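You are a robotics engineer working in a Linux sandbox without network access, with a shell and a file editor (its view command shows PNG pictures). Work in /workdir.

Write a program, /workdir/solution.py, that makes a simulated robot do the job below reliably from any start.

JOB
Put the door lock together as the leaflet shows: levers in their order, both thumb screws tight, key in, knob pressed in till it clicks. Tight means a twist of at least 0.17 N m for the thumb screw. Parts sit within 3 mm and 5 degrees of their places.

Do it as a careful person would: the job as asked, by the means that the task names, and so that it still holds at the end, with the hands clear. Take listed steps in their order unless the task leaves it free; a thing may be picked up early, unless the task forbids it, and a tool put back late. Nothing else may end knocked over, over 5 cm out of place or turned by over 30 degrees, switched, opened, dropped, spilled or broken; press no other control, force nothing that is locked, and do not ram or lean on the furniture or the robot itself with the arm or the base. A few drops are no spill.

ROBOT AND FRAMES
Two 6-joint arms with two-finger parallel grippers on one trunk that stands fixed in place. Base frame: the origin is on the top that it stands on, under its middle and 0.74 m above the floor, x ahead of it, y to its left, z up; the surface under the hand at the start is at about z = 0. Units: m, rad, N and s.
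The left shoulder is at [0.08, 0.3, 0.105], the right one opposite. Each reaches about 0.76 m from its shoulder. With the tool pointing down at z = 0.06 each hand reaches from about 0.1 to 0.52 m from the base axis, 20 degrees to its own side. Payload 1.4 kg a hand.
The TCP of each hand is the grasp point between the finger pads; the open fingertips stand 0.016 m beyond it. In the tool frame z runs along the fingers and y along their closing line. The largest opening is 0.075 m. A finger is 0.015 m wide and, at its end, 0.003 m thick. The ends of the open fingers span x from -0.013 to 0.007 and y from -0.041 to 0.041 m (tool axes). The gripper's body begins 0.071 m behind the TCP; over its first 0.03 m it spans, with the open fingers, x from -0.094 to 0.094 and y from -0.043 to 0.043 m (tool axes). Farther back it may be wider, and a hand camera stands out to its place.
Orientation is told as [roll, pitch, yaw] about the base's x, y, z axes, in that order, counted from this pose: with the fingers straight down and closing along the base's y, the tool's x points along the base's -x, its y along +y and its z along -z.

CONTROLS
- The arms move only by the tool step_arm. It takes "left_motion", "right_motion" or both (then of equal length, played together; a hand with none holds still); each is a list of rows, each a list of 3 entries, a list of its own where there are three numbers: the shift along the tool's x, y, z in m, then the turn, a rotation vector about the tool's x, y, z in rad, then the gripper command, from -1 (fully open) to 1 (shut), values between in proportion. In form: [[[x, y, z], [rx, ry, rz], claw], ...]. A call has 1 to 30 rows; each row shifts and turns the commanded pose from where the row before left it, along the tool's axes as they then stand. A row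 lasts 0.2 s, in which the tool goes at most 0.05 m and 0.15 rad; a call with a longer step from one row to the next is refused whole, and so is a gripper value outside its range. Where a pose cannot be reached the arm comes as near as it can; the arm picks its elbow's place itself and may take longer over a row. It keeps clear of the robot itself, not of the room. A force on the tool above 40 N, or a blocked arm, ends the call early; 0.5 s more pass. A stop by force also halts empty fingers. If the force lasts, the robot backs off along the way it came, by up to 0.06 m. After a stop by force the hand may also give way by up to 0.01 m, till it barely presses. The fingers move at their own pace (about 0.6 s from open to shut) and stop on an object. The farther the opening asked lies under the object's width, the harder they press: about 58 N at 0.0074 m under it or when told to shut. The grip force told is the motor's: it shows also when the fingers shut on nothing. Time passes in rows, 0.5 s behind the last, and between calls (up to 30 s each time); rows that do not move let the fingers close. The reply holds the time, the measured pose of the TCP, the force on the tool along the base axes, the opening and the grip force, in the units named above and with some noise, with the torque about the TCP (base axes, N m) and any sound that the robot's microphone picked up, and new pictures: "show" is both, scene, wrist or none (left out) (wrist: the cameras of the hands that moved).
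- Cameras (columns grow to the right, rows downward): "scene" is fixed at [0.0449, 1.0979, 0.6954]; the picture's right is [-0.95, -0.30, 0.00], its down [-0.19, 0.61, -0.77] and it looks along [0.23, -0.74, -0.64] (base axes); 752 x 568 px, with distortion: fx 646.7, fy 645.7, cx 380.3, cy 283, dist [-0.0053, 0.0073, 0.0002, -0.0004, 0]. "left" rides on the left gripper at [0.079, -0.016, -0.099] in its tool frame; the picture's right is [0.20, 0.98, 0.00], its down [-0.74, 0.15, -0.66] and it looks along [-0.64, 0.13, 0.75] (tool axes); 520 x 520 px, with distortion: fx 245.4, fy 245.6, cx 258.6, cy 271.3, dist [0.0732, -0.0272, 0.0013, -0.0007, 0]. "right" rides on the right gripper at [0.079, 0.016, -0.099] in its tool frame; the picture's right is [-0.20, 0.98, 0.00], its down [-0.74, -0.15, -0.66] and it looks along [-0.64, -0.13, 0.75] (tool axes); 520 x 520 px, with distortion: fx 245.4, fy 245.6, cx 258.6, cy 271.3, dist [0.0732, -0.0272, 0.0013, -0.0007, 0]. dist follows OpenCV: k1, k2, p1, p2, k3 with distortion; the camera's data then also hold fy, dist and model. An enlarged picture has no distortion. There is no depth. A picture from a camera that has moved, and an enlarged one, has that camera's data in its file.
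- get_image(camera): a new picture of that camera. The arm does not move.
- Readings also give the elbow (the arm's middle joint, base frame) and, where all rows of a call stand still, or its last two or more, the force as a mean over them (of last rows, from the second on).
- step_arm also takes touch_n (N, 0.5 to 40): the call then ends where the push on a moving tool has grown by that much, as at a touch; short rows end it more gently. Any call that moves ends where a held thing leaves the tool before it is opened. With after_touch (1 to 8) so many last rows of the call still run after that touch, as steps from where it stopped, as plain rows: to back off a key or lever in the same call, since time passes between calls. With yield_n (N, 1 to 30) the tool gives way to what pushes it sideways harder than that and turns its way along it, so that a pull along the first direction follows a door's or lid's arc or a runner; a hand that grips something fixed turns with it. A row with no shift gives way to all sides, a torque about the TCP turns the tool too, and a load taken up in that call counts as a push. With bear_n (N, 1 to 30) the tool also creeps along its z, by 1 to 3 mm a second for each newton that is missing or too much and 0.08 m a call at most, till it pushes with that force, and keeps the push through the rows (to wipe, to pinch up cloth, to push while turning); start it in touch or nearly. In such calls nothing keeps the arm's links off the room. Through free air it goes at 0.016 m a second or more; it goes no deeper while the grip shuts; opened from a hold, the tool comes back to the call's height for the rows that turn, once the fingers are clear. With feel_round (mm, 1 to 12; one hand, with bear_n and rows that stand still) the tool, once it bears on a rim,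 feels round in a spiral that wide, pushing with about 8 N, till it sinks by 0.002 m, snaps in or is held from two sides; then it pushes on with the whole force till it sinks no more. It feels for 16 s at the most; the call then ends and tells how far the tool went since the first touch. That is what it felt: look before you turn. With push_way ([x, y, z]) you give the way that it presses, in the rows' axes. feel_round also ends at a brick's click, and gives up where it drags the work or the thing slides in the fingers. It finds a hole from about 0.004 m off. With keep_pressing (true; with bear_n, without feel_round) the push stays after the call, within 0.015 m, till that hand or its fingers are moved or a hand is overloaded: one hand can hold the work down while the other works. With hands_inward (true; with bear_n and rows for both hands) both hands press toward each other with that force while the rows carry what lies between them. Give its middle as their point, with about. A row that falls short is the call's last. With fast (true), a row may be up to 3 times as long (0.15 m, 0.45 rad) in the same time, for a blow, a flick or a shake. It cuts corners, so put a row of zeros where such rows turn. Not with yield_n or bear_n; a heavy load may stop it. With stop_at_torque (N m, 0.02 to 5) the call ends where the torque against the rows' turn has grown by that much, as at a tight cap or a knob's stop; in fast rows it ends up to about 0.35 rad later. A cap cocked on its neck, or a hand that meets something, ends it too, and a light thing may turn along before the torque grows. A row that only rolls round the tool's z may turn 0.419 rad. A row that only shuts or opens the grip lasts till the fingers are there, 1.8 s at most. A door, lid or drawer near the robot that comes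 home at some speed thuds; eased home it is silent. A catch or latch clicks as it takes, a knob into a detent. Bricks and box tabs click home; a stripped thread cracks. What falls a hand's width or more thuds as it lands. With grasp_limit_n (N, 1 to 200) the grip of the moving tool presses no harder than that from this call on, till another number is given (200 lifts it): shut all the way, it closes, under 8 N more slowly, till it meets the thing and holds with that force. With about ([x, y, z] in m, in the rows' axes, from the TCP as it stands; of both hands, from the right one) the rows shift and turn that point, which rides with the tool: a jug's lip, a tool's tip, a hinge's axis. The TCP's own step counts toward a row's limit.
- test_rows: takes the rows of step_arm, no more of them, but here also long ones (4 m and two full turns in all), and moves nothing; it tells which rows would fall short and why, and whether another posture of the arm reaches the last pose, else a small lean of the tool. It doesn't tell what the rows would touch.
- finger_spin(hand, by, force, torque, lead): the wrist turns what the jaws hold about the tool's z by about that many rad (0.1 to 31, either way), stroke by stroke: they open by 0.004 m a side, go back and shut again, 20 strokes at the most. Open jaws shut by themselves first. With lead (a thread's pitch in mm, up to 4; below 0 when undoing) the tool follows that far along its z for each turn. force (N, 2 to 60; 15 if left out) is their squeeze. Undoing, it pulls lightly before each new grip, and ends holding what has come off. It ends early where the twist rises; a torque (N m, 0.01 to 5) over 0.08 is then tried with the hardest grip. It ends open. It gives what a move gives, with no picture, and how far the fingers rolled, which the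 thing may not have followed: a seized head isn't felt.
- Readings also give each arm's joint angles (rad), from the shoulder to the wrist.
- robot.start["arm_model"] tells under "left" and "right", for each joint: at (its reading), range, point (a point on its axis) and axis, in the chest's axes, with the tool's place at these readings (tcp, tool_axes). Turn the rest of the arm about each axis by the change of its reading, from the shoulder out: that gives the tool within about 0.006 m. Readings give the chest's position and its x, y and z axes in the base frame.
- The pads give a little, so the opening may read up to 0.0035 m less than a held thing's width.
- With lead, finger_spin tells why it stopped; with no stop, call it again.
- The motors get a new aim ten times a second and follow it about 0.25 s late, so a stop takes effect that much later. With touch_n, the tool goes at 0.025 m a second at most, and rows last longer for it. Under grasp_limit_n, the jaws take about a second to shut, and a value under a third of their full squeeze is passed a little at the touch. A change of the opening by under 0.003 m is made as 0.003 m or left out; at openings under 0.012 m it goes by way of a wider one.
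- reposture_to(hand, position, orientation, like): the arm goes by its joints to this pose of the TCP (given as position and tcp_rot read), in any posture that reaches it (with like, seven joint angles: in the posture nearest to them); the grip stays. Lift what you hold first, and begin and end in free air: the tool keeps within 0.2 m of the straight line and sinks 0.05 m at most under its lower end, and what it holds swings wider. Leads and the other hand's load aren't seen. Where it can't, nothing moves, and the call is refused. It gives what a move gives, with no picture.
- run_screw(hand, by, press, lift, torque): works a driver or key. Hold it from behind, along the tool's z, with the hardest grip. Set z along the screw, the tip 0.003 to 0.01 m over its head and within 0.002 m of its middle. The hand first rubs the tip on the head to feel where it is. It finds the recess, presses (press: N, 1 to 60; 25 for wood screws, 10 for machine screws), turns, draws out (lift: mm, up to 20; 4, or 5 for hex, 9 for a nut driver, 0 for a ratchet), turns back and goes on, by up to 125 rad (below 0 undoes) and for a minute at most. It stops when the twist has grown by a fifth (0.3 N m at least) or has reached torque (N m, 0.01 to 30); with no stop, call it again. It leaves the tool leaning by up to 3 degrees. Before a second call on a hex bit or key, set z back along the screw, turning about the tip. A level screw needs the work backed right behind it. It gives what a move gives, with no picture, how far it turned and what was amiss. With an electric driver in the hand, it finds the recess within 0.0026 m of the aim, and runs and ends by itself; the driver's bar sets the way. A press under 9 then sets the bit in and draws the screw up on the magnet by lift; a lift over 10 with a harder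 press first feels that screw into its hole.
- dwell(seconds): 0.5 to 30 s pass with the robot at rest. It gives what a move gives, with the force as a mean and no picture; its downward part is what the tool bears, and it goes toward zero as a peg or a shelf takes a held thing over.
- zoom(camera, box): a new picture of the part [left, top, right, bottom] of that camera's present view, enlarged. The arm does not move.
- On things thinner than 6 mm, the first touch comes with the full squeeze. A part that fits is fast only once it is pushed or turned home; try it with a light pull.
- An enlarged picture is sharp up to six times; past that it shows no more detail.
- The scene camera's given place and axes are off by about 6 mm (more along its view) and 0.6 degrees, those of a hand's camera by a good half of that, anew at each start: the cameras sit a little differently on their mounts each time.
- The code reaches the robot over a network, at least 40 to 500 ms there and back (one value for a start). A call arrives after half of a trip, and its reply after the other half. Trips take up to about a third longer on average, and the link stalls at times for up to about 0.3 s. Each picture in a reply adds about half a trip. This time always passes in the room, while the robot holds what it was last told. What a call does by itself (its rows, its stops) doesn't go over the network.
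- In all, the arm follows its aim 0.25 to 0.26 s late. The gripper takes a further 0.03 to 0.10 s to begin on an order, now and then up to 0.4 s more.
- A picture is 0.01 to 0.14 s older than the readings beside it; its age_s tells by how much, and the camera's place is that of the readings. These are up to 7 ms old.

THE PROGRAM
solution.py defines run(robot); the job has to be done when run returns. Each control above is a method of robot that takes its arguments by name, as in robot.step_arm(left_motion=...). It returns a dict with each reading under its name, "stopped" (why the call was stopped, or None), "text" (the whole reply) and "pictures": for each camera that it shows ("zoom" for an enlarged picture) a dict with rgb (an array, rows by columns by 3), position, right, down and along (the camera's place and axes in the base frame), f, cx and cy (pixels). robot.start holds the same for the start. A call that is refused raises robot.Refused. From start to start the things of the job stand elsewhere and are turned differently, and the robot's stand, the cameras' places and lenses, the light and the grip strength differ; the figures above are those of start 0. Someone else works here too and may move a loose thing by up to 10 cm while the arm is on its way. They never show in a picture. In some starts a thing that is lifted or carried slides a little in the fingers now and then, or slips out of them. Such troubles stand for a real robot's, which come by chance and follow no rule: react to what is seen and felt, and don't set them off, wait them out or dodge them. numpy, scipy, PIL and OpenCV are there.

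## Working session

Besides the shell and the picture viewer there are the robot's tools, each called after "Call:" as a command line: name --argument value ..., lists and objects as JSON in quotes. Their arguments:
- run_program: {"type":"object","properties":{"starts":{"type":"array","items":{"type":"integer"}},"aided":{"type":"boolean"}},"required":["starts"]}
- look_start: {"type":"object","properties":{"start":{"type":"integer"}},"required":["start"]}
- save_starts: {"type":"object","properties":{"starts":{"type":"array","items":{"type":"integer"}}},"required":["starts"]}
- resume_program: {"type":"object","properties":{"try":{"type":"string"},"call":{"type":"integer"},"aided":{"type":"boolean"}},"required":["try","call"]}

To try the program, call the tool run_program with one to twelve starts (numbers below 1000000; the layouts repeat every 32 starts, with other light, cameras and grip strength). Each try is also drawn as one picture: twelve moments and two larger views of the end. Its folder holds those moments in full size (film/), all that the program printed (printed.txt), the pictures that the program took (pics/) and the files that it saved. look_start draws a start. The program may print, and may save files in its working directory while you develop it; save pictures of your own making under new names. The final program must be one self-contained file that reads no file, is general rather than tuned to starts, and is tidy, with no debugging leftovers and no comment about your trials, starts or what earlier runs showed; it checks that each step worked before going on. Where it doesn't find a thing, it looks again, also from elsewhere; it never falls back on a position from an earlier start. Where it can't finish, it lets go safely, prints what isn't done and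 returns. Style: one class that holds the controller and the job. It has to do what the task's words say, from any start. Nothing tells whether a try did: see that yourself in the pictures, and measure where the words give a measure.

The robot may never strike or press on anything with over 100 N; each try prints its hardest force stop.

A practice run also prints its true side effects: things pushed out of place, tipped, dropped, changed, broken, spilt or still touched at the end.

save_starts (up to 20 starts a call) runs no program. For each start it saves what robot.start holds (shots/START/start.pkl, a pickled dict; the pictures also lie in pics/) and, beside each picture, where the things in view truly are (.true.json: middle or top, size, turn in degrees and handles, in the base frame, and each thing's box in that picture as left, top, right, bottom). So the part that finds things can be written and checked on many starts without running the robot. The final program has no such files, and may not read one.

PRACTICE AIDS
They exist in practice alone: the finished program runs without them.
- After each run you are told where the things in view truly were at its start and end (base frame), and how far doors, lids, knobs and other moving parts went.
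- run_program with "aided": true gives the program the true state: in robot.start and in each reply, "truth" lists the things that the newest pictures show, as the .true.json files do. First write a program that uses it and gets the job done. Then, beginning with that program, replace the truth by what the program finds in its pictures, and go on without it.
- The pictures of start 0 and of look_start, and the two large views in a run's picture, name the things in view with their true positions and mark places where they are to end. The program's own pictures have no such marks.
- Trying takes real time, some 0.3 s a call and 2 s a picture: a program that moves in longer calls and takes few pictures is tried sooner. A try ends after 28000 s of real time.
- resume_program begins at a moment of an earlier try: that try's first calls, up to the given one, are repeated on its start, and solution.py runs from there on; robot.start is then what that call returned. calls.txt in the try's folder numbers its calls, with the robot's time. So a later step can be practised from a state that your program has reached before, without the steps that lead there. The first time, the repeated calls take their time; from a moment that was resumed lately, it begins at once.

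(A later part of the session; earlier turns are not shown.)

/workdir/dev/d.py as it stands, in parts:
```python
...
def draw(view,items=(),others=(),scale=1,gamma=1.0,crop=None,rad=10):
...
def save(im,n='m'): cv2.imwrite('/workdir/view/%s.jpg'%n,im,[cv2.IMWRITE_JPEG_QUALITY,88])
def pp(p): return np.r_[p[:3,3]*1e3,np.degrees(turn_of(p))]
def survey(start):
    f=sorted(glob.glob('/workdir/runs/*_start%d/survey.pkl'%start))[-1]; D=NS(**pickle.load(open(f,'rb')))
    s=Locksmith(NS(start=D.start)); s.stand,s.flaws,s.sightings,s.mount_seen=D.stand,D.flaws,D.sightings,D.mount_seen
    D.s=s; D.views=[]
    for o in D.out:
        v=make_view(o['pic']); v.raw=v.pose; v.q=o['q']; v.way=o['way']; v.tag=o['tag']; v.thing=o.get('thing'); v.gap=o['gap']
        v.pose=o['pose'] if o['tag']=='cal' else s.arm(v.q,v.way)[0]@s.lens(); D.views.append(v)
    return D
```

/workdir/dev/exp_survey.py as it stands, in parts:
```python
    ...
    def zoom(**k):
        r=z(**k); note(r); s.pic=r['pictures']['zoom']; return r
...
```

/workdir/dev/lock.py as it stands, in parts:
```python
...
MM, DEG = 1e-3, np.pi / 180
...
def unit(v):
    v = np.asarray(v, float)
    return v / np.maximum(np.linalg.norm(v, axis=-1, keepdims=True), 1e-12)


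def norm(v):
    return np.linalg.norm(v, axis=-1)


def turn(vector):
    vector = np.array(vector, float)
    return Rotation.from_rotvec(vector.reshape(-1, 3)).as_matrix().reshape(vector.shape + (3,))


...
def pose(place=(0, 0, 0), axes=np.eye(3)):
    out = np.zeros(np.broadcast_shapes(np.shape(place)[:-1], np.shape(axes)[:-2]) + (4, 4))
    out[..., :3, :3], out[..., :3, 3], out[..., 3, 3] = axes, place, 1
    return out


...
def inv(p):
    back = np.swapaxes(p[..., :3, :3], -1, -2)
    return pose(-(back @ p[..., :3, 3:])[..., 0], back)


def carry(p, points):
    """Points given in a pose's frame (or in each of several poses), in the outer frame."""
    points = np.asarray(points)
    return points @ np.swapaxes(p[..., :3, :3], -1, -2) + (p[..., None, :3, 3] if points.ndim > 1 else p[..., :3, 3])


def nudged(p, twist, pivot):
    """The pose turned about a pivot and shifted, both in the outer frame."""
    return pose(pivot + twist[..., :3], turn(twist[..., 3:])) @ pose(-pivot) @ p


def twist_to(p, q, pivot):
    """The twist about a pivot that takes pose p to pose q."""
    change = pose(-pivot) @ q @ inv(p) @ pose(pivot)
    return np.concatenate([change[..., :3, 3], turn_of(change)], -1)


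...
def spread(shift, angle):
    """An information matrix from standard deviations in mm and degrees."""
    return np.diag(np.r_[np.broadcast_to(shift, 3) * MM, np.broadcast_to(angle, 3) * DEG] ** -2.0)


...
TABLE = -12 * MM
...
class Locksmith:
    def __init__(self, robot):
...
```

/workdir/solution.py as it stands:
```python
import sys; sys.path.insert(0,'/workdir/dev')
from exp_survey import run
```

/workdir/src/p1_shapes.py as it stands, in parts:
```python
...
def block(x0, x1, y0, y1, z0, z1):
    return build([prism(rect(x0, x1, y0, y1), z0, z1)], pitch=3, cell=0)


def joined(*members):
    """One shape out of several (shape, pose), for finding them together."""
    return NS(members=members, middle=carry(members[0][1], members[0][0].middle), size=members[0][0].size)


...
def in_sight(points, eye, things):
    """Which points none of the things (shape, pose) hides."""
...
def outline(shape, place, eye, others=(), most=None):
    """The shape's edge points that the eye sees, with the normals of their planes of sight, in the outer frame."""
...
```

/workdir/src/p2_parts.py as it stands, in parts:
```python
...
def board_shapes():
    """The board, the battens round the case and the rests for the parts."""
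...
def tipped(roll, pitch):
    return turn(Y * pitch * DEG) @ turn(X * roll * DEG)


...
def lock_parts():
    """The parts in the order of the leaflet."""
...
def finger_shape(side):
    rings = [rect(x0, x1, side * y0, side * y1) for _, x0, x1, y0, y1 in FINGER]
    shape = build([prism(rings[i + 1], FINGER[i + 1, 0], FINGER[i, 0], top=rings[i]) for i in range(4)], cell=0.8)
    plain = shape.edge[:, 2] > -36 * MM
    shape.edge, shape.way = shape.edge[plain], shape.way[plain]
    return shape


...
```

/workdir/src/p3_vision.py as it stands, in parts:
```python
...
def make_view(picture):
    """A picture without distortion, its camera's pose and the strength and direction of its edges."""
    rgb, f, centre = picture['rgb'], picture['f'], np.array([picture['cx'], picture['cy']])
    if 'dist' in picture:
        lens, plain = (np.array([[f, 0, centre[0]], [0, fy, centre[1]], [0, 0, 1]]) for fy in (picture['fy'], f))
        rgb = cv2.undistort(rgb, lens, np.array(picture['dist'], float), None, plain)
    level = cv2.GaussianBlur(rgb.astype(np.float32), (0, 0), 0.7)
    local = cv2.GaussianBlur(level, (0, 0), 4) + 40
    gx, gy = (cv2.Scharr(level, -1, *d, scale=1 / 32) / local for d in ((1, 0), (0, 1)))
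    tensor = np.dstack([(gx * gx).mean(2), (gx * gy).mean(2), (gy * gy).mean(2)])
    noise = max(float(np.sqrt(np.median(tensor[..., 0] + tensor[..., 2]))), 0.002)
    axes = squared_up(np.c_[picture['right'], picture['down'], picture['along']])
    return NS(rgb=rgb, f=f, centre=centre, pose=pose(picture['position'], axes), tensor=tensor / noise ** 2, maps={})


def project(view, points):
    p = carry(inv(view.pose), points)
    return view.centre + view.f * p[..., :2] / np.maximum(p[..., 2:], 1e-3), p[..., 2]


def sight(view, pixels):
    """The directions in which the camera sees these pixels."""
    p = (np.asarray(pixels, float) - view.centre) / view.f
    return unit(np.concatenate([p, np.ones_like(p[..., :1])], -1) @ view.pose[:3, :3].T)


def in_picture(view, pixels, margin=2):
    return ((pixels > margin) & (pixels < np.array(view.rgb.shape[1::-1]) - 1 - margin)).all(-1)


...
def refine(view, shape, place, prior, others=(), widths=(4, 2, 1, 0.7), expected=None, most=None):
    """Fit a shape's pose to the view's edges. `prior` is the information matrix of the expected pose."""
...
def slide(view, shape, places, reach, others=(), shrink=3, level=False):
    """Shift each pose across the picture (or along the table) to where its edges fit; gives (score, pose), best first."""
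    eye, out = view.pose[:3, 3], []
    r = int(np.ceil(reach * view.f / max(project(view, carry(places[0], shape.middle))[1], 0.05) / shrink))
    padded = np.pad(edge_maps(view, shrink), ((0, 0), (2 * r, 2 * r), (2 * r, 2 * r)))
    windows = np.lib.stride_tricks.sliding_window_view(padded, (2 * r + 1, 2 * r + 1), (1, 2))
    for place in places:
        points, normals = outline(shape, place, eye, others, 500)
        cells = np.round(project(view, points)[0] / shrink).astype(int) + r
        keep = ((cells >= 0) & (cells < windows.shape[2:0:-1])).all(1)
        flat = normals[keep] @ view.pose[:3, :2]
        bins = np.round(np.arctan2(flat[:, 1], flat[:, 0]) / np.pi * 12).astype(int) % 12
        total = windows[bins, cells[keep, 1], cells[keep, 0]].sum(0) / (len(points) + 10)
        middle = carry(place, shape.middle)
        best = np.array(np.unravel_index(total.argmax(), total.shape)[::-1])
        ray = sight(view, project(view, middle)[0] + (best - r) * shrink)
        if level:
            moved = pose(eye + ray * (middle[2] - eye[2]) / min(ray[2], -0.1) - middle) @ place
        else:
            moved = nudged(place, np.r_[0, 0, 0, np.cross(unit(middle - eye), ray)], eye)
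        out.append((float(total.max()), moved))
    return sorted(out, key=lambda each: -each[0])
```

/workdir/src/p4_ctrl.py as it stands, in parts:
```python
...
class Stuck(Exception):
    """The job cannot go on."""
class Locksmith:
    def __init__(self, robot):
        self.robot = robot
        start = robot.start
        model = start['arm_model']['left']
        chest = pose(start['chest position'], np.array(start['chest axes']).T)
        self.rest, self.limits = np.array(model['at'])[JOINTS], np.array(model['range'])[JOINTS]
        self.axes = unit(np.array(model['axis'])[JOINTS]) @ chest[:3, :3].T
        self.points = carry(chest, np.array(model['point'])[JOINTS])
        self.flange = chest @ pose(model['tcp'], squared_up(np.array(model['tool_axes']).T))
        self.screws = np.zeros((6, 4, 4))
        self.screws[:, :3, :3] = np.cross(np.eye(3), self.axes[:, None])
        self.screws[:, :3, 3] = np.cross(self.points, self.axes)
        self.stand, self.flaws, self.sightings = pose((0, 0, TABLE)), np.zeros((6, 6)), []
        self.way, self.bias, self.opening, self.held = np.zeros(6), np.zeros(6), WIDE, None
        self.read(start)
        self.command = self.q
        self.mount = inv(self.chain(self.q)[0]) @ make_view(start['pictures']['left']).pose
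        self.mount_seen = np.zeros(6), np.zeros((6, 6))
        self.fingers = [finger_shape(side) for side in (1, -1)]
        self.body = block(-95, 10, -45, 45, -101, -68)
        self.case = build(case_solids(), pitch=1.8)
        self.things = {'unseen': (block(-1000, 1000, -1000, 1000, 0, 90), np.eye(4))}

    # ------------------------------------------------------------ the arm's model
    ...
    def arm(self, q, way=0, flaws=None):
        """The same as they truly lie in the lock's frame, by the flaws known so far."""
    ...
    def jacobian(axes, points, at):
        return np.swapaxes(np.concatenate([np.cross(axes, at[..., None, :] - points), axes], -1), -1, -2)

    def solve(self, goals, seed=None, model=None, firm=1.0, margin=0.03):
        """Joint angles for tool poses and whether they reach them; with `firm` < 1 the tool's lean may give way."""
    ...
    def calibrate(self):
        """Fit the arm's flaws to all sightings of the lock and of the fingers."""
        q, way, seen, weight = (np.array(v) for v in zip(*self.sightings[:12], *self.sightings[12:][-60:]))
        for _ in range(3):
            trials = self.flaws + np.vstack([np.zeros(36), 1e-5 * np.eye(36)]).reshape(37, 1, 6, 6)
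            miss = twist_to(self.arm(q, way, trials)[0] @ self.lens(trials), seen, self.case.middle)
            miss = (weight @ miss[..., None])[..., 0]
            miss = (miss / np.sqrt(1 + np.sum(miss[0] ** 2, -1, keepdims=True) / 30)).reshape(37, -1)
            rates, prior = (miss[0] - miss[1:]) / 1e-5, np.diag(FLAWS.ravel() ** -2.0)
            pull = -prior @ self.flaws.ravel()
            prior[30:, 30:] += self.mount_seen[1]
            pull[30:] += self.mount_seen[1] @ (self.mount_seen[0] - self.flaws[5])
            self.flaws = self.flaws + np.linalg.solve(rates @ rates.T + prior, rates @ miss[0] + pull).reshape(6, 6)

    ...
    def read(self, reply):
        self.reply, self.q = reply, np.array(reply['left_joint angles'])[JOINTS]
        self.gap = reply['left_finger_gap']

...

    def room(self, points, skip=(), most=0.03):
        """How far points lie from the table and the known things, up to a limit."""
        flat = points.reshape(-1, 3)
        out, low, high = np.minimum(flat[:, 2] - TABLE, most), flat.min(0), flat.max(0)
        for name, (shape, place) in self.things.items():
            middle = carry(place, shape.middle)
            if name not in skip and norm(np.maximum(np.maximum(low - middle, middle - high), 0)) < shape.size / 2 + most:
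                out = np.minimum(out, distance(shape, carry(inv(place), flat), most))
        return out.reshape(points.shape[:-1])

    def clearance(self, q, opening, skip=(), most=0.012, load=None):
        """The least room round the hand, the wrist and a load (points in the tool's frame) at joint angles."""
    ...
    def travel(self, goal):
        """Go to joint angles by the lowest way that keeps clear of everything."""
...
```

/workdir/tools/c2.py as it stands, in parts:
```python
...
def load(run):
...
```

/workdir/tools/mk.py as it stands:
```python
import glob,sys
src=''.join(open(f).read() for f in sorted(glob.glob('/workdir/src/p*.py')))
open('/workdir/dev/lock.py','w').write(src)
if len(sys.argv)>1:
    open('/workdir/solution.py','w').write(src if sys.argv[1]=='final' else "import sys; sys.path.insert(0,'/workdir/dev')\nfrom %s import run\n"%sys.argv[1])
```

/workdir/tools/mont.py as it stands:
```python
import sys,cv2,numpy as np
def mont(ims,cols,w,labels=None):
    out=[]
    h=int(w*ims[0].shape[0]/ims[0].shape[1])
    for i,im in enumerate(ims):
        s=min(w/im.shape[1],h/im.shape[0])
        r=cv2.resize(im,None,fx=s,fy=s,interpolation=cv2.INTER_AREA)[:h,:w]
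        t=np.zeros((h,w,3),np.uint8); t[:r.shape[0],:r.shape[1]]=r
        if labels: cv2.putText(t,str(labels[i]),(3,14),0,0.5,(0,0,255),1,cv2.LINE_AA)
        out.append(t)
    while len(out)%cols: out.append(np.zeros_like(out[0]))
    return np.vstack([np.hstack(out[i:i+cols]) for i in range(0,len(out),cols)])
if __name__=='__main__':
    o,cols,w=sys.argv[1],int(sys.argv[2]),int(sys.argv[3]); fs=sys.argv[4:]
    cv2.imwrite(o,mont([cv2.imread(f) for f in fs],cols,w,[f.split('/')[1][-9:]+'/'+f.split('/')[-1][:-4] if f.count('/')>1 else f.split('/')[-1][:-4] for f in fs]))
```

View /workdir/view/m.jpg

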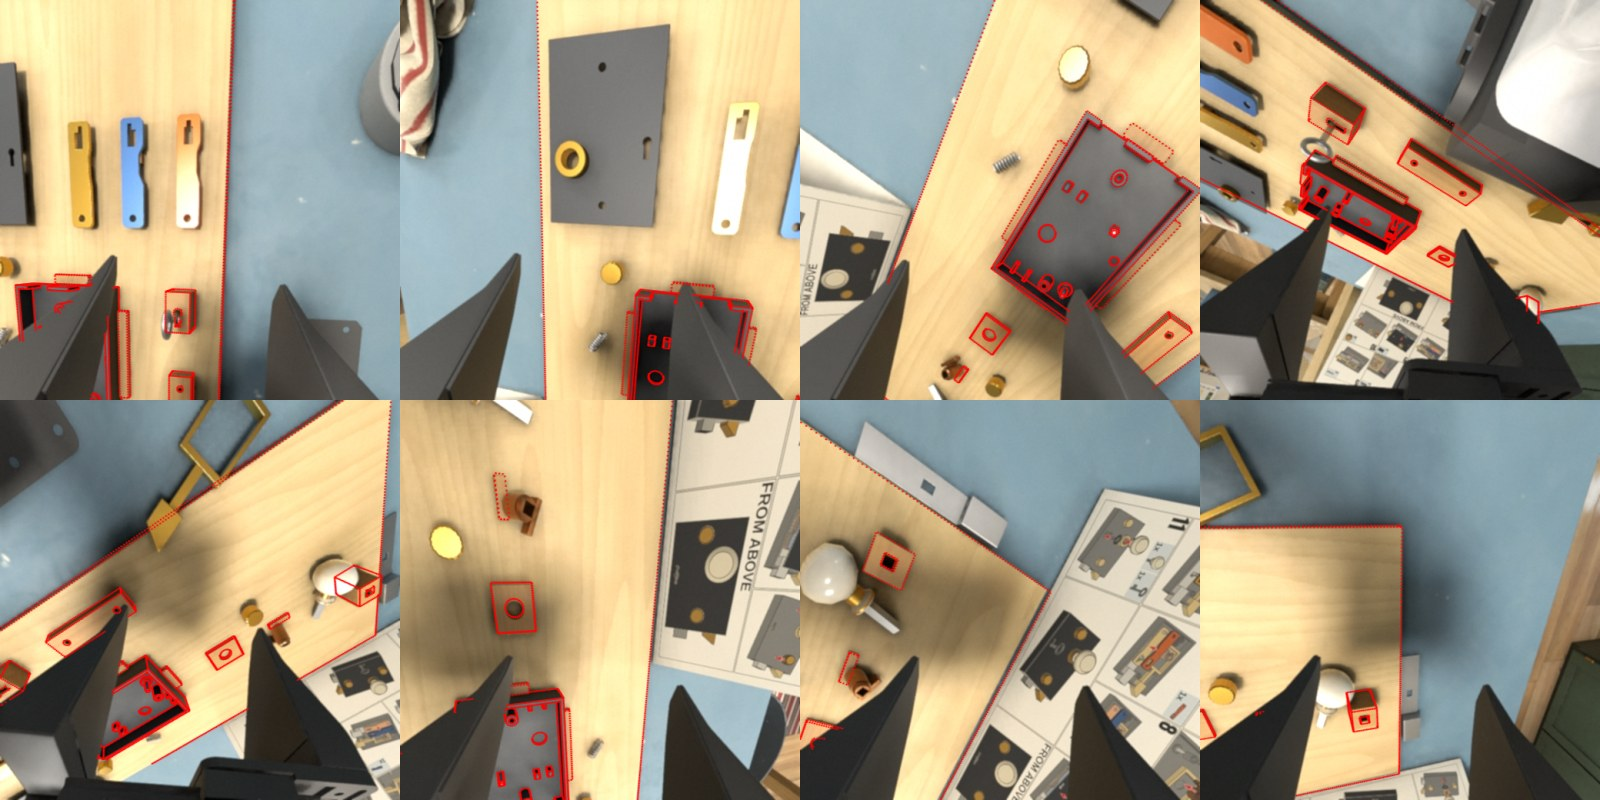

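```bash
cd /workdir && python - <<'E'
p=open('src/p1_shapes.py').read()
p=p.replace('''def joined(*members):
    """One shape out of several (shape, pose), for finding them together."""
    return NS(members=members, middle=carry(members[0][1], members[0][0].middle), size=members[0][0].size)
''','''def joined(members, middle, size):
    """One shape out of several (shape, pose), for finding them together."""
    return NS(members=members, middle=middle, size=size)
''')
open('src/p1_shapes.py','w').write(p)

p=open('src/p3_vision.py').read()
p=p.replace('''    return NS(rgb=rgb, f=f, centre=centre, pose=pose(picture['position'], axes), tensor=tensor / noise ** 2, maps={})
''','''    return NS(rgb=rgb, f=f, centre=centre, pose=pose(picture['position'], axes), tensor=tensor / noise ** 2, noise=noise, maps={})
''')
p=p.replace('''def in_picture(''','''def ground(view, pixels, height=0.0):
    """Where the rays through these pixels meet a level."""
    rays, eye = sight(view, pixels), view.pose[:3, 3]
    return eye + rays * (height - eye[2]) / np.minimum(rays[..., 2:], -0.1)


def in_picture(''')
p=p.replace('''        ray = sight(view, project(view, middle)[0] + (best - r) * shrink)
        if level:
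            moved = pose(eye + ray * (middle[2] - eye[2]) / min(ray[2], -0.1) - middle) @ place
        else:
            moved = nudged(place, np.r_[0, 0, 0, np.cross(unit(middle - eye), ray)], eye)
''','''        pixel = project(view, middle)[0] + (best - r) * shrink
        if level:
            moved = pose(ground(view, pixel, middle[2]) - middle) @ place
        else:
            moved = nudged(place, np.r_[0, 0, 0, np.cross(unit(middle - eye), sight(view, pixel))], eye)
''')
p+='''def hue_at(view, shape, place, others):
    """The hue (degrees) of a shape's visible skin, or None where glare or greyness hides it."""
    points = carry(place, shape.skin)
    pixels = project(view, points[in_sight(points, view.pose[:3, 3], [(shape, place), *others])])[0]
    x, y = np.round(pixels[in_picture(view, pixels)]).astype(int).T
    colours = view.rgb[y, x]
    plain = (colours.max(1) < 248) & (np.ptp(colours, axis=1) > 0.2 * colours.max(1) + 5)
    if plain.sum() < max(10, 0.2 * len(plain)):
        return None
    return 2.0 * np.median(cv2.cvtColor(colours[None, plain], cv2.COLOR_RGB2HSV)[0, :, 0])


def lying_about(shape, rests, fold, spot):
    """Poses in which a shape may lie on a spot."""
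    out = []
    for rest in rests:
        points = shape.skin @ rest.T
        place = pose(spot - np.r_[(rest @ shape.middle)[:2], points[:, 2].min()], rest)
        span = 2 * np.pi / (fold if abs(rest[2, 2]) > 0.99 else 1)
        count = max(1, int(np.ceil(span * max(norm(np.ptp(points, axis=0)[:2]), 0.045) / 0.011)))
        out.append(nudged(place, np.outer(np.arange(count) * span / count, np.eye(6)[5]), spot))
    return out


'''
open('src/p3_vision.py','w').write(p)

p=open('src/p4_ctrl.py').read()
p=p.replace('''        self.things = {'unseen': (block(-1000, 1000, -1000, 1000, 0, 90), np.eye(4))}
''','''        self.parts, self.things, self.fixed = lock_parts(), {}, []
        self.bounds = {'unseen': (block(-1000, 1000, -1000, 1000, 0, 90), np.eye(4))}
''')
p=p.replace('''        q, way, seen, weight = (np''','''        q, way, seen, pivot, weight = (np''')
p=p.replace('''seen, self.case.middle)''','''seen, pivot)''')
p=p.replace('''        for name, (shape, place) in self.things.items():
            middle = carry(place, shape.middle)
            if name not in skip and norm(''','''        for shape, place in self.known(*skip) + list(self.bounds.values()):
            middle = carry(place, shape.middle)
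            if norm(''')
p=p.replace('''    def room(self''','''    def known(self, *skip):
        """All things (shape, pose) that are known to lie on the table."""
        return self.fixed + [thing for name, thing in self.things.items() if name not in skip]

    def room(self''')
open('src/p4_ctrl.py','w').write(p)
E
cat > src/p5_see.py <<'E'

    # ------------------------------------------------------------ looking

    def look(self, point, radius):
        """An enlarged picture of the hand camera round a point."""
        seen = carry(inv(self.tool() @ self.lens()), point)
        lens = self.robot.start['pictures']['left']
        size, slope = np.array(lens['rgb'].shape[1::-1]), seen[:2] / max(seen[2], 0.02)
        bend = 1 + min(slope @ slope, 1.5) * lens['dist'][0]
        half = np.clip(lens['f'] * radius / max(seen[2], 0.02), size.min() / 12, size.min() / 2)
        centre = np.clip((lens['cx'], lens['cy']) + lens['f'] * slope * bend, half, size - half)
        box = np.round(np.r_[centre - half, centre + half]).astype(int).tolist()
        view = make_view(self.robot.zoom(camera='left', box=box)['pictures']['zoom'])
        self.q = view.q = self.solve(view.pose @ inv(self.mount), self.q, self.chain, margin=-0.1)[0]
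        view.pose = self.tool() @ self.lens()
        return view

    def hand_in(self, view):
        """The fingers and the gripper's body as things (shape, pose) in a view."""
        tool = view.pose @ inv(self.lens())
        return [(finger, tool @ pose(side * self.gap / 2 * Y)) for finger, side in zip(self.fingers, (1, -1))] + [(self.body, tool)]

    def in_the_way(self, view, *skip):
        """What may hide a part in a view. The board and what is flat on it are left out."""
        things = [thing for thing in self.known(*skip) if thing[0].high[2] > 8 * MM or thing[1][2, 3]]
        if self.held and self.held.name not in skip:
            things.append((self.held.shape, view.pose @ inv(self.lens()) @ self.held.grip))
        return self.hand_in(view) + things

    def track(self, view, shape, expected, shift, angle, others):
        """The best fit of a shape near an expected pose, with doubts in mm and degrees."""
        middle, prior = carry(expected, shape.middle), spread(shift, angle)
        ray = unit(middle - view.pose[:3, 3])
        steps = (0, -1, 1, -2, 2)[:1 + 2 * min(int(np.max(angle) * DEG * shape.size / 0.004), 2)]
        depths = (0, -1, 1)[:1 + 2 * (np.max(shift) > 3)]
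        guesses = [nudged(expected, np.r_[ray * d * np.max(shift) * MM, ray * a * np.max(angle) * DEG], middle)
                   for a in steps for d in depths]
        starts = [expected] + [place for _, place in slide(view, shape, guesses, 2.5 * np.max(shift) * MM, others)[:3]]
        fits = [refine(view, shape, place, prior, others, (5, 3, 1.5), expected, 600) for place in starts]
        return refine(view, shape, max(fits, key=lambda fit: fit.score).pose, prior, others, (1.5, 1, 0.7), expected)

    def see_fingers(self):
        """Learn from the open fingers how the camera truly sits on the hand."""
        view = self.look(self.tool()[:3, 3], 0.06)
        view.pose = self.mount
        both = joined([(finger, pose(side * self.gap / 2 * Y)) for finger, side in zip(self.fingers, (1, -1))], 0 * Z, 0.1)
        starts = pose(3 * MM * np.vstack([0 * X, np.eye(3), -np.eye(3)]))
        fit = max((refine(view, both, start, spread(4, 0.3), (), (6, 4, 2, 1, 0.7), np.eye(4)) for start in starts),
                  key=lambda fit: fit.score)
        if fit.score > 0.45:
            doubt = np.linalg.inv(spread(0.4, 0.3))
            shift = np.eye(6)
            shift[:3, 3:] = np.cross(np.eye(3), self.mount[:3, 3]).T
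            self.flaws[5] = twist_to(self.mount, inv(fit.pose) @ self.mount, self.mount[:3, 3])
            self.mount_seen = self.flaws[5].copy(), np.linalg.inv(shift @ doubt @ shift.T)
        return fit.score > 0.45

    def anchor(self, view, shift=2.5, angle=1):
        """Correct the view's pose and the arm's model by the case and the board, where enough of them is in sight."""
        pivot = ground(view, np.array(view.rgb.shape[1::-1]) / 2)
        marks = joined(self.fixed, pivot, 0.2)
        others = [thing for thing in self.in_the_way(view) if not any(thing is mark for mark in self.fixed)]
        fit = self.track(view, marks, np.eye(4), shift, angle, others)
        if fit.score < 0.4 or fit.count < 300:
            return False
        fit = refine(view, marks, fit.pose, spread(20, 5), others, (1, 0.7))
        seen = inv(fit.pose) @ view.pose
        rates = self.jacobian(*self.arm(view.q)[1:], pivot)
        doubt = 6 * np.linalg.inv(fit.info) + 0.0008 ** 2 * rates @ rates.T + np.linalg.inv(spread(0.15, 0.04))
        self.sightings.append((view.q, self.way, seen, pivot, np.linalg.inv(np.linalg.cholesky(doubt))))
        self.calibrate()
        view.pose = self.tool() @ self.lens()
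        others = [thing for thing in self.in_the_way(view) if not any(thing is mark for mark in self.fixed)]
        view.pose = inv(refine(view, marks, view.pose @ inv(seen), spread(0.7, 0.2), others, (1, 0.7), np.eye(4)).pose) @ view.pose
        return True

    def vantages(self, point, reach, slopes=(0, 20, 35), skip=()):
        """Joint angles, clear of everything, from which the camera sees a point above the fingertips; their slopes."""
        ways = [(h, s, r) for s in slopes for h in range(0, 360, 30 if s else 360) for r in range(0, 360, 30)]
        frames = Rotation.from_euler('ZXZ', np.array(ways) + (0, 180, 0), degrees=True).as_matrix()
        cameras = pose(point - reach * frames[:, :, 2], frames @ turn(-X * 27 * DEG))
        q, reached = self.solve(cameras @ inv(self.lens()), margin=0.08)
        things = [thing for thing in self.known(*skip) + [v for k, v in self.bounds.items() if k != 'unseen'] if thing[0].high[2] > 0]
        reached &= [ok and in_sight(point[None] + 8 * MM * Z, eye, things)[0] for ok, eye in zip(reached, cameras[:, :3, 3])]
        if reached.any():
            reached[reached] = self.clearance(q[reached], max(self.gap, self.opening), most=0.02) > 0.015
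        return q[reached], np.array(ways)[reached, 1]

    def view_of(self, point, reach, radius, unlike=(), skip=()):
        """Move to where the camera sees a point from well above, if need be from another side than before, and look."""
        best = np.inf, None
        for stretch, extra in ((1, 0), (0.8, 1), (1.25, 1), (0.62, 2.5), (1.6, 2.5)):
            q, slopes = self.vantages(point, reach * stretch, (0, 20, 35, 50), skip) if best[0] > extra + 1.5 else ((), ())
            if len(q):
                cost = 0.6 * norm((q - self.q) * (1, 1, 1, 1, 1, 0.4)) + (slopes / 24) ** 2 + extra
                ways = unit((self.arm(q)[0] @ self.lens())[:, :3, 3] - point)
                for before in unlike:
                    cost += 4 * np.exp(-(norm(ways - unit(before.pose[:3, 3] - point)) / 0.45) ** 2)
                best = min(best, (cost.min(), q[cost.argmin()]), key=lambda each: each[0])
        if best[1] is None:
            return None
        self.travel(best[1])
        return self.look(point, radius)

    # ------------------------------------------------------------ finding the lock and its parts

    def case_in(self, view):
        """The pose of the case in a view, tried from the darkest places on; or None."""
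        rows, columns = np.mgrid[40:view.rgb.shape[0]:55, 40:view.rgb.shape[1]:55].reshape(2, -1)
        hand, spots = self.hand_in(view), ground(view, np.c_[columns, rows], 0.015)
        dark = cv2.blur(view.rgb.max(2), (41, 41))[rows, columns] + 255.0 * ~in_sight(spots, view.pose[:3, 3], hand)
        for _ in range(6):
            spot = spots[dark.argmin()]
            dark[norm(spots - spot) < 0.07] += 255
            guesses = lying_about(self.case, [np.eye(3)], 1, spot * (1, 1, 0))[0][::2]
            fits = [refine(view, self.case, place, spread(20, 4), hand, (8, 6, 4, 3, 2, 1), most=800)
                    for _, place in slide(view, self.case, guesses, 0.07, hand, shrink=6, level=True)[:5]]
            fit = max(fits, key=lambda each: each.score)
            if fit.score > 0.47 and fit.share > 0.8 and fit.count > 150:
                return fit.pose
        return None

    def find_lock(self):
        """Find the case, take it for the frame of reference and learn the arm's flaws from several sights of it."""
        for out, heading, reach in ((0.3, -10, 0.3), (0.3, -10, 0.36), (0.3, -40, 0.3), (0.3, 20, 0.3), (0.4, -10, 0.3), (0.3, 50, 0.3)):
            view = self.view_of(self.points[0] * (1, 1, 0) + out * turn(Z * heading * DEG)[:, 0], reach, 0.2)
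            place = view and self.case_in(view)
            if place is not None:
                break
        else:
            raise Stuck('the lock case was not found')
        level = pose(place[:3, 3] * (1, 1, 0), turn(Z * np.arctan2(place[1, 0], place[0, 0])))
        self.stand = inv(level) @ self.stand
        self.fixed = [(shape, np.eye(4)) for shape in [self.case] + board_shapes()]
        self.bounds['leaflet'] = block(-620, -20, 0, 200, 0, 300), pose((0, 0.168, TABLE), tipped(-27, 0))
        self.bounds['shoulder'] = block(-45, 45, -45, 45, 0, 150), self.stand @ pose(self.points[0] * (1, 1, 0))
        fingers = self.see_fingers()
        self.anchor(self.look(self.case.middle, 0.13), 12, 3)
        for reach, slopes in ((0.25, (0, 20)), (0.38, (50,)), (0.36, (35, 50)), (0.25, (20, 35)), (0.42, (50,)), (0.3, (20, 35, 50))):
            q = self.vantages(self.case.middle, reach, slopes)[0]
            if len(q):
                apart = [norm((q - before) * (2, 1, 1, 1, 1, 0.5)) for before in [self.q] + [each[0] for each in self.sightings]]
                self.travel(q[np.min(apart, 0).argmax()])
                fingers = fingers or self.see_fingers()
                self.anchor(self.look(self.case.middle, 0.13), 8, 2.5)
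        if len(self.sightings) < 3:
            raise Stuck('the lock case could not be seen well')

    def strange_edges(self, view):
        """The points of the table, in clusters, where a view shows sharp edges that no known thing accounts for."""
        eye, size, cover = view.pose[:3, 3], view.rgb.shape[:2], self.in_the_way(view)
        per_mm = view.f / norm(ground(view, np.array(size[::-1]) / 2) - eye) * MM
        grid = ground(view, np.mgrid[2:size[0]:5, 2:size[1]:5][::-1].reshape(2, -1).T, 0.002)
        solid = [thing for thing in cover if not any(thing is mark for mark in self.fixed)]
        free = in_sight(grid, eye, solid + [v for k, v in self.bounds.items() if k != 'unseen'])
        free &= (norm(grid - self.bounds['shoulder'][1][:3, 3]) < 0.66) & (unit(eye - grid)[:, 2] > 0.55)
        mask = cv2.resize(free.reshape(len(range(2, size[0], 5)), -1).astype(np.uint8), size[::-1])
        mask = cv2.erode(mask, np.ones((int(5 * per_mm) + 7,) * 2))
        for x, y in project(view, outline(joined(self.fixed, 0 * Z, 1), np.eye(4), eye, solid)[0])[0].clip(-99, 9999):
            cv2.circle(mask, (int(x), int(y)), int(2.2 * per_mm + 2), 0, -1)
        mask &= view.tensor[..., 0] + view.tensor[..., 2] > max(0.035 / view.noise, 5) ** 2
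        labels = ndimage.label(cv2.dilate(mask, np.ones((int(6 * per_mm) | 1,) * 2)))[0] * mask
        blobs = [np.argwhere(labels == k)[:, ::-1] for k in np.flatnonzero(np.bincount(labels.ravel())[1:] > 35 * per_mm) + 1]
        return [ground(view, blob, 0.008) for blob in sorted(blobs, key=len, reverse=True)]

    def identify(self, view, blob, names):
        """The fit of that part which accounts best for a cluster of edges, or None."""
        spot, span, fits = (blob.min(0) + blob.max(0)) / 2 * (1, 1, 0), norm(np.ptp(blob, axis=0)), []
        spot[2] = 0.012 - self.room(spot[None] + 0.012 * Z, names)[0] + 2 * MM
        others = self.in_the_way(view, *names)
        for name in names:
            part = self.parts[name]
            if span > 0.35 * part.shape.size:
                reach = np.clip(abs(span - 0.9 * part.shape.size) / 2 + 0.012, 0, 0.07)
                for rank, guesses in enumerate(lying_about(part.shape, part.rests, part.fold, spot)):
                    for _, place in slide(view, part.shape, guesses, reach, others, shrink=4, level=True)[:3 if rank == 0 else 2]:
                        fit = refine(view, part.shape, place, spread((10, 10, 5), (7, 7, 10)), others, (5, 3, 2, 1))
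                        fit.name, fit.rank = name, rank
                        fits.append(fit)
        return fits
E
python tools/mk.py; cat > tools/t_case.py <<'E'
import sys; sys.path.insert(0,'/workdir/dev')
from d import *
for st in (0,1):
    D=survey(st); s=D.s; s2=Locksmith(NS(start=D.start))
    for v in D.views[:1]+D.views[2:4]+D.views[7:11]:
        s2.gap=v.gap; v.pose=s2.arm(v.q)[0]@s2.lens(); t=time.time(); P=s2.case_in(v); print(v.tag,None if P is None else pp(P),round(time.time()-t,1))
E
python tools/t_case.py
```

```text
first [334.3  253.2    2.39   1.4   -0.1  -87.96] 0.2
cal [333.94 253.76   2.4    1.28   0.27 -88.18] 0.2
cal [329.5  244.26   4.45   0.01  -2.69 -89.24] 0.3
survey [334.84 255.98  -6.66   2.97  -0.51 -87.78] 0.5
survey None 1.2
survey [337.37 252.69   5.7    1.2   -0.47 -87.75] 0.3
survey None 1.3
first [374.46 255.07  -5.19   4.94   0.83 -94.89] 0.7
cal [373.8  255.5   -5.64   5.07   1.13 -95.02] 0.3
cal [387.72 232.62  13.04   3.08  -0.23 -95.03] 0.3
cal [381.9  260.85  -2.38   6.17   0.47 -94.37] 0.6
survey None 1.3
survey None 1.3
survey [386.37 262.23   4.75   4.86   1.53 -93.66] 0.2
```

```bash
cd /workdir && python - <<'E'
p=open('src/p5_see.py').read()
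p=p.replace('''        fingers = self.see_fingers()
        self.anchor(self.look(self.case.middle, 0.13), 12, 3)
''','''        fingers, view.pose = self.see_fingers(), inv(place) @ view.pose
        self.anchor(view)
''')
open('src/p5_see.py','w').write(p)
p=open('dev/d.py').read()
p=p[:p.index('def survey')]+'''
NAMES={'latch bolt':'latch bolt','spindle follower':'follower','coil spring':'spring','dead bolt':'dead bolt','brass lock lever':'brass lever','copper lock lever':'copper lever','blued lock lever':'blue lever','lock cover':'cover','door key':'key','thumb screw':'first screw','door knob':'knob'}
_S=[]
def smith(start):
    import copy
    s=Locksmith.__new__(Locksmith)
    import lock
    if not _S: _S.append((lock_parts(),board_shapes(),[finger_shape(1),finger_shape(-1)]))
    a,b,c=lock.lock_parts,lock.board_shapes,lock.finger_shape
    lock.lock_parts=lambda:_S[0][0]; lock.finger_shape=lambda k:_S[0][2][k<0]
    s.__init__(NS(start=start)); lock.lock_parts,lock.finger_shape=a,c
    return s
def survey(start):
    f=sorted(glob.glob('/workdir/runs/*_start%d/survey.pkl'%start))[-1]; D=NS(**pickle.load(open(f,'rb')))
    s=smith(D.start); s.stand,s.flaws,s.sightings,s.mount_seen=D.stand,D.flaws,[x if len(x)==5 else (*x[:3],s.case.middle,x[3]) for x in D.sightings],D.mount_seen
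    s.fixed=[(b,np.eye(4)) for b in [s.case]+_S[0][1]]
    s.bounds['leaflet'] = block(-620, -20, 0, 200, 0, 300), pose((0, 0.168, TABLE), tipped(-27, 0))
    s.bounds['shoulder'] = block(-45, 45, -45, 45, 0, 150), s.stand @ pose(s.points[0] * (1, 1, 0))
    D.s=s; D.views=[]
    for o in D.out:
        v=make_view(o['pic']); v.raw=v.pose; v.q=o['q']; v.way=o['way']; v.tag=o['tag']; v.thing=o.get('thing'); v.gap=o['gap']
        v.pose=o['pose'] if o['tag']=='cal' or o.get('anchored') else s.arm(v.q,v.way)[0]@s.lens(); D.views.append(v)
    D.true=[(NAMES[n],carry(D.W,t['centre']),t) for n,ts in D.truth.items() if n in NAMES for t in ts]
    return D
'''
open('dev/d.py','w').write(p)
E
python tools/mk.py; cat > tools/t_blob.py <<'E'
import sys; sys.path.insert(0,'/workdir/dev')
from d import *
ims=[]
for st in map(int,sys.argv[1:]):
    D=survey(st); s=D.s
    for v in D.views:
        if v.tag!='survey': continue
        s.gap=v.gap; s.q=v.q; s.way=v.way; ok=s.anchor(v,4,1); t=time.time(); B=s.strange_edges(v); im=draw(v)
        for k,b in enumerate(B):
            for x,y in project(v,b)[0].astype(int): im[y,x]=[(0,0,255),(0,255,0),(255,0,255),(255,0,0)][k%4]
            t=time.time(); F=s.identify(v,b,[n for n in s.parts if n not in('second screw','copper lever','blue lever')]); F.sort(key=lambda f:-f.count*(f.score-.3))
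            c=b.mean(0); near=min(D.true,key=lambda e:norm((e[1]-c)[:2])); seen=set(); out=[]
            for f in F:
                if f.name not in seen and len(out)<3: seen.add(f.name); out.append('%s/%d %.2f n%d d%.0f'%(f.name[:7],f.rank,f.score,f.count,1e3*norm(carry(f.pose,s.parts[f.name].shape.middle)-near[1])))
            print(len(ims),ok,len(b),near[0] if norm((near[1]-c)[:2])<.06 else '-','|',', '.join(out),'%.1fs'%(time.time()-t))
        ims.append(im)
save(mont(ims[:8],4,400))
E
python tools/t_blob.py 0
```

```text
0 True 3971 cover | dead bo/3 0.53 n425 d55, brass l/0 0.47 n387 d66, key/2 0.38 n253 d77 1.6s
0 True 3232 blue lever | brass l/0 0.61 n415 d5, cover/0 0.36 n971 d46, dead bo/2 0.40 n438 d23 1.8s
0 True 3154 brass lever | brass l/0 0.60 n416 d1, dead bo/2 0.42 n402 d31, followe/3 0.46 n312 d33 1.7s
0 True 2500 copper lever | brass l/1 0.64 n422 d3, cover/0 0.36 n970 d32, dead bo/2 0.41 n445 d24 1.8s
0 True 1212 - | followe/4 0.54 n161 d189, key/0 0.44 n90 d174, first s/1 0.58 n39 d188 1.4s
0 True 627 first screw | first s/1 0.61 n102 d12, knob/2 0.36 n249 d63, followe/0 0.36 n143 d25 0.9s
0 True 589 - | brass l/1 0.65 n167 d150, dead bo/1 0.49 n285 d134, key/0 0.74 n100 d162 1.9s
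0 True 327 key | dead bo/3 0.51 n357 d74, followe/3 0.45 n203 d9, key/0 0.42 n198 d10 1.6s
0 True 315 spring | key/2 0.40 n119 d48, followe/4 0.39 n121 d29, first s/2 0.45 n69 d26 0.6s
0 True 266 - | brass l/1 0.38 n139 d189, knob/2 0.36 n101 d177, spring/0 0.32 n56 d174 1.2s
0 True 236 - | dead bo/3 0.53 n427 d82, followe/2 0.48 n287 d41, key/0 0.40 n226 d103 1.4s
0 True 172 key | brass l/0 0.41 n419 d52, followe/2 0.44 n232 d9, first s/2 0.49 n133 d15 1.1s
0 True 157 - | key/0 0.46 n260 d69, followe/3 0.43 n311 d67, spring/0 0.48 n76 d77 0.6s
0 True 93 - | spring/1 0.35 n49 d111 0.1s
0 True 80 - |  0.0s
0 True 47 - | followe/2 0.44 n290 d67, spring/0 0.44 n66 d86, first s/2 0.33 n151 d87 0.4s
0 True 45 key | spring/0 0.37 n82 d41, first s/2 0.31 n173 d34, followe/2 0.28 n278 d34 0.4s
1 True 5935 cover | cover/0 0.72 n981 d1, dead bo/1 0.42 n447 d44, first s/3 0.45 n162 d31 1.8s
1 True 4711 - | first s/3 0.49 n155 d185, brass l/0 0.34 n416 d185, knob/0 0.35 n208 d187 1.5s
1 True 1913 brass lever | brass l/0 0.76 n523 d0, dead bo/2 0.44 n447 d21, key/0 0.63 n160 d65 1.9s
1 True 1451 blue lever | brass l/1 0.76 n175 d1, dead bo/3 0.70 n170 d21, key/0 0.58 n147 d48 2.0s
1 True 606 first screw | key/0 0.56 n245 d60, first s/0 0.67 n160 d8, followe/1 0.32 n302 d28 1.1s
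1 True 442 spring | dead bo/2 0.68 n384 d56, brass l/0 0.34 n334 d37, first s/3 0.33 n161 d14 1.6s
1 True 165 cover | spring/0 0.24 n89 d68 0.0s
1 True 151 - | brass l/1 0.35 n413 d233, followe/4 0.51 n76 d267, first s/1 0.69 n31 d281 0.9s
1 True 124 cover | spring/0 0.28 n84 d63 0.1s
1 True 76 - | dead bo/0 0.77 n227 d172, cover/0 0.53 n428 d188, brass l/1 0.63 n221 d214 2.4s
1 True 44 - | followe/4 0.35 n344 d87, spring/0 0.37 n82 d87, first s/3 0.30 n162 d47 0.5s
2 True 1438 first screw | followe/2 0.69 n129 d60, brass l/0 0.61 n89 d54, knob/1 0.40 n152 d46 0.9s
2 True 1238 first screw | first s/0 0.75 n160 d2, spring/1 0.35 n87 d15, knob/2 0.02 n12 d65 0.9s
2 True 1024 follower | first s/3 0.55 n164 d9, followe/0 0.41 n319 d9, spring/0 0.48 n89 d14 2.2s
2 True 708 spring | spring/1 0.39 n88 d18, key/0 0.34 n157 d46, first s/0 0.27 n160 d19 0.6s
2 True 619 first screw | first s/3 0.66 n163 d17, followe/0 0.36 n295 d27, spring/0 0.43 n85 d9 1.9s
2 True 134 - | spring/1 0.56 n73 d87, first s/3 0.32 n152 d83, followe/2 0.27 n251 d71 0.4s
2 True 55 - | spring/0 0.41 n61 d77 0.0s
2 True 48 - | spring/0 0.52 n41 d136 0.0s
2 True 43 first screw | spring/0 0.44 n75 d43 0.0s
3 True 2255 copper lever | dead bo/0 0.52 n184 d57, first s/2 0.37 n181 d58, followe/4 0.32 n318 d47 2.2s
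3 True 2013 blue lever | dead bo/0 0.38 n257 d51, brass l/1 0.36 n284 d49, first s/2 0.39 n180 d52 1.9s
3 True 596 key | dead bo/2 0.58 n427 d62, first s/3 0.39 n136 d55, knob/0 0.41 n103 d79 2.2s
3 True 314 brass lever | key/2 0.52 n224 d29, dead bo/3 0.41 n402 d62, brass l/0 0.40 n336 d53 1.4s
3 True 233 key | dead bo/3 0.58 n369 d78, key/0 0.43 n229 d6, followe/4 0.38 n252 d23 1.7s
3 True 199 - | key/1 0.39 n260 d55, first s/3 0.40 n160 d57, followe/4 0.35 n293 d97 0.7s
3 True 57 - | first s/1 0.35 n167 d89, spring/0 0.16 n85 d88 0.1s
4 True 5465 latch bolt | latch b/0 0.61 n576 d2, dead bo/2 0.56 n435 d31, knob/1 0.48 n296 d26 1.9s
4 True 1756 knob | first s/2 0.58 n69 d40, knob/0 0.42 n111 d30, spring/0 0.34 n62 d95 1.9s
4 True 733 first screw | dead bo/2 0.46 n507 d74, first s/0 0.55 n177 d4, key/0 0.63 n123 d48 1.9s
4 True 524 - | brass l/0 0.40 n258 d131, key/0 0.39 n175 d102, spring/1 0.38 n88 d96 1.6s
4 True 442 latch bolt | latch b/0 0.60 n643 d1, dead bo/3 0.38 n529 d22, key/0 0.45 n218 d40 2.0s
4 True 369 follower | dead bo/2 0.56 n463 d103, key/0 0.41 n286 d59, followe/0 0.36 n322 d18 2.1s
4 True 293 dead bolt | brass l/0 0.45 n286 d40, dead bo/0 0.41 n323 d43, spring/0 0.52 n89 d78 1.8s
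4 True 164 key | dead bo/2 0.49 n450 d89, brass l/1 0.80 n137 d50, followe/3 0.37 n207 d26 1.9s
4 True 133 - | followe/4 0.53 n262 d139, brass l/1 0.57 n217 d168, key/0 0.72 n115 d158 1.2s
4 True 131 - |  0.0s
4 True 116 - |  0.0s
4 True 109 - | spring/1 0.20 n88 d113 0.0s
4 True 74 - | first s/2 0.43 n158 d142, spring/0 0.52 n89 d124, followe/3 0.35 n309 d144 0.5s
5 True 1517 follower | first s/1 0.43 n146 d12, spring/0 0.52 n82 d6, followe/4 0.34 n347 d18 1.7s
5 True 1296 - | dead bo/0 0.53 n490 d153, brass l/0 0.57 n391 d144, cover/0 0.40 n980 d200 1.8s
5 True 1065 first screw | first s/0 0.65 n160 d4, knob/2 0.00 n0 d51, spring/1 0.27 n85 d15 0.8s
5 True 471 knob | first s/2 0.63 n80 d29, followe/4 0.49 n97 d28, key/0 0.45 n70 d44 0.5s
5 True 405 spring | brass l/0 0.57 n331 d45, key/1 0.35 n211 d45, spring/0 0.41 n86 d12 1.0s
5 True 242 first screw | key/0 0.73 n114 d85, followe/3 0.40 n228 d58, first s/1 0.76 n47 d21 0.6s
5 True 164 - | key/0 0.58 n197 d65, followe/0 0.40 n312 d63, spring/0 0.36 n82 d61 0.6s
5 True 106 - | key/0 0.65 n249 d100, spring/0 0.40 n58 d108, first s/3 0.31 n134 d112 0.6s
5 True 103 - | followe/0 0.40 n314 d63, spring/1 0.66 n85 d65, first s/1 0.26 n150 d63 0.4s
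5 True 81 - | followe/0 0.72 n73 d109, first s/2 0.59 n78 d111, key/1 0.46 n109 d135 0.7s
5 True 66 knob |  0.0s
5 True 54 first screw | followe/1 0.36 n332 d60, first s/2 0.34 n159 d57, spring/0 0.35 n82 d53 0.4s
5 True 52 - | spring/1 0.55 n51 d132 0.1s
5 True 52 - | followe/4 0.56 n98 d108, first s/2 0.46 n76 d145, spring/0 0.58 n41 d122 0.5s
5 True 45 - |  0.0s
6 True 3531 knob | knob/0 0.45 n357 d5, spring/0 0.60 n82 d20, followe/2 0.53 n105 d41 1.8s
6 True 2222 dead bolt | dead bo/1 0.63 n514 d4, brass l/0 0.49 n504 d33, followe/3 0.53 n322 d57 1.7s
6 True 1477 - | dead bo/2 0.43 n564 d94, cover/0 0.35 n938 d193, brass l/1 0.41 n415 d147 1.9s
6 True 1460 follower | brass l/1 0.64 n187 d28, dead bo/1 0.49 n299 d26, first s/3 0.44 n163 d20 2.4s
6 True 404 dead bolt | key/0 0.49 n171 d108, followe/1 0.48 n146 d79, spring/0 0.66 n34 d65 0.6s
6 True 249 dead bolt | first s/2 0.42 n166 d28, spring/0 0.36 n82 d24 0.1s
6 True 58 knob | followe/4 0.51 n128 d48, spring/0 0.70 n59 d36, first s/3 0.40 n73 d36 0.4s
7 True 3405 latch bolt | dead bo/2 0.54 n324 d78, key/0 0.58 n259 d62, cover/0 0.42 n511 d104 1.5s
7 True 1386 - | dead bo/0 0.57 n364 d227, key/1 0.59 n211 d225, brass l/0 0.34 n414 d183 1.7s
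7 True 1138 first screw | dead bo/1 0.81 n249 d50, brass l/0 0.82 n176 d50, first s/0 0.67 n164 d8 1.8s
7 True 827 knob | dead bo/0 0.59 n319 d27, knob/0 0.52 n231 d13, brass l/1 0.40 n420 d13 2.0s
7 True 484 - | brass l/0 0.48 n383 d124, dead bo/1 0.41 n440 d108, followe/4 0.45 n270 d188 2.0s
7 True 447 knob | dead bo/0 0.46 n560 d20, brass l/1 0.46 n426 d5, key/0 0.65 n181 d40 1.8s
7 True 365 dead bolt | dead bo/2 0.60 n573 d46, brass l/0 0.42 n420 d62, followe/3 0.44 n304 d43 1.9s
7 True 260 dead bolt | dead bo/2 0.54 n538 d47, brass l/0 0.46 n417 d34, spring/0 0.52 n84 d21 1.9s
7 True 246 follower | dead bo/1 0.90 n242 d17, brass l/0 0.84 n172 d18, cover/0 0.49 n381 d47 2.1s
7 True 156 dead bolt | followe/4 0.41 n234 d79, first s/3 0.45 n140 d75, spring/0 0.49 n74 d72 0.6s
7 True 72 - | key/1 0.61 n209 d227, spring/0 0.30 n85 d228, followe/3 0.30 n338 d243 0.5s
7 True 69 - | first s/3 0.40 n94 d249, followe/4 0.34 n97 d258, spring/1 0.32 n32 d258 0.8s
7 True 57 latch bolt | key/0 0.58 n256 d62, brass l/0 0.35 n424 d81, first s/2 0.38 n161 d58 0.6s
7 True 57 - | brass l/0 0.73 n369 d219, dead bo/1 0.62 n476 d199, key/2 0.56 n223 d227 1.5s
7 True 49 knob | followe/4 0.40 n233 d50, first s/3 0.45 n138 d49, spring/0 0.41 n82 d46 0.5s
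7 True 48 first screw | followe/4 0.50 n207 d51, first s/2 0.44 n87 d55, spring/0 0.47 n67 d63 0.4s
7 True 43 - | key/0 0.59 n192 d164, brass l/0 0.36 n413 d147, first s/2 0.28 n146 d154 0.7s
```

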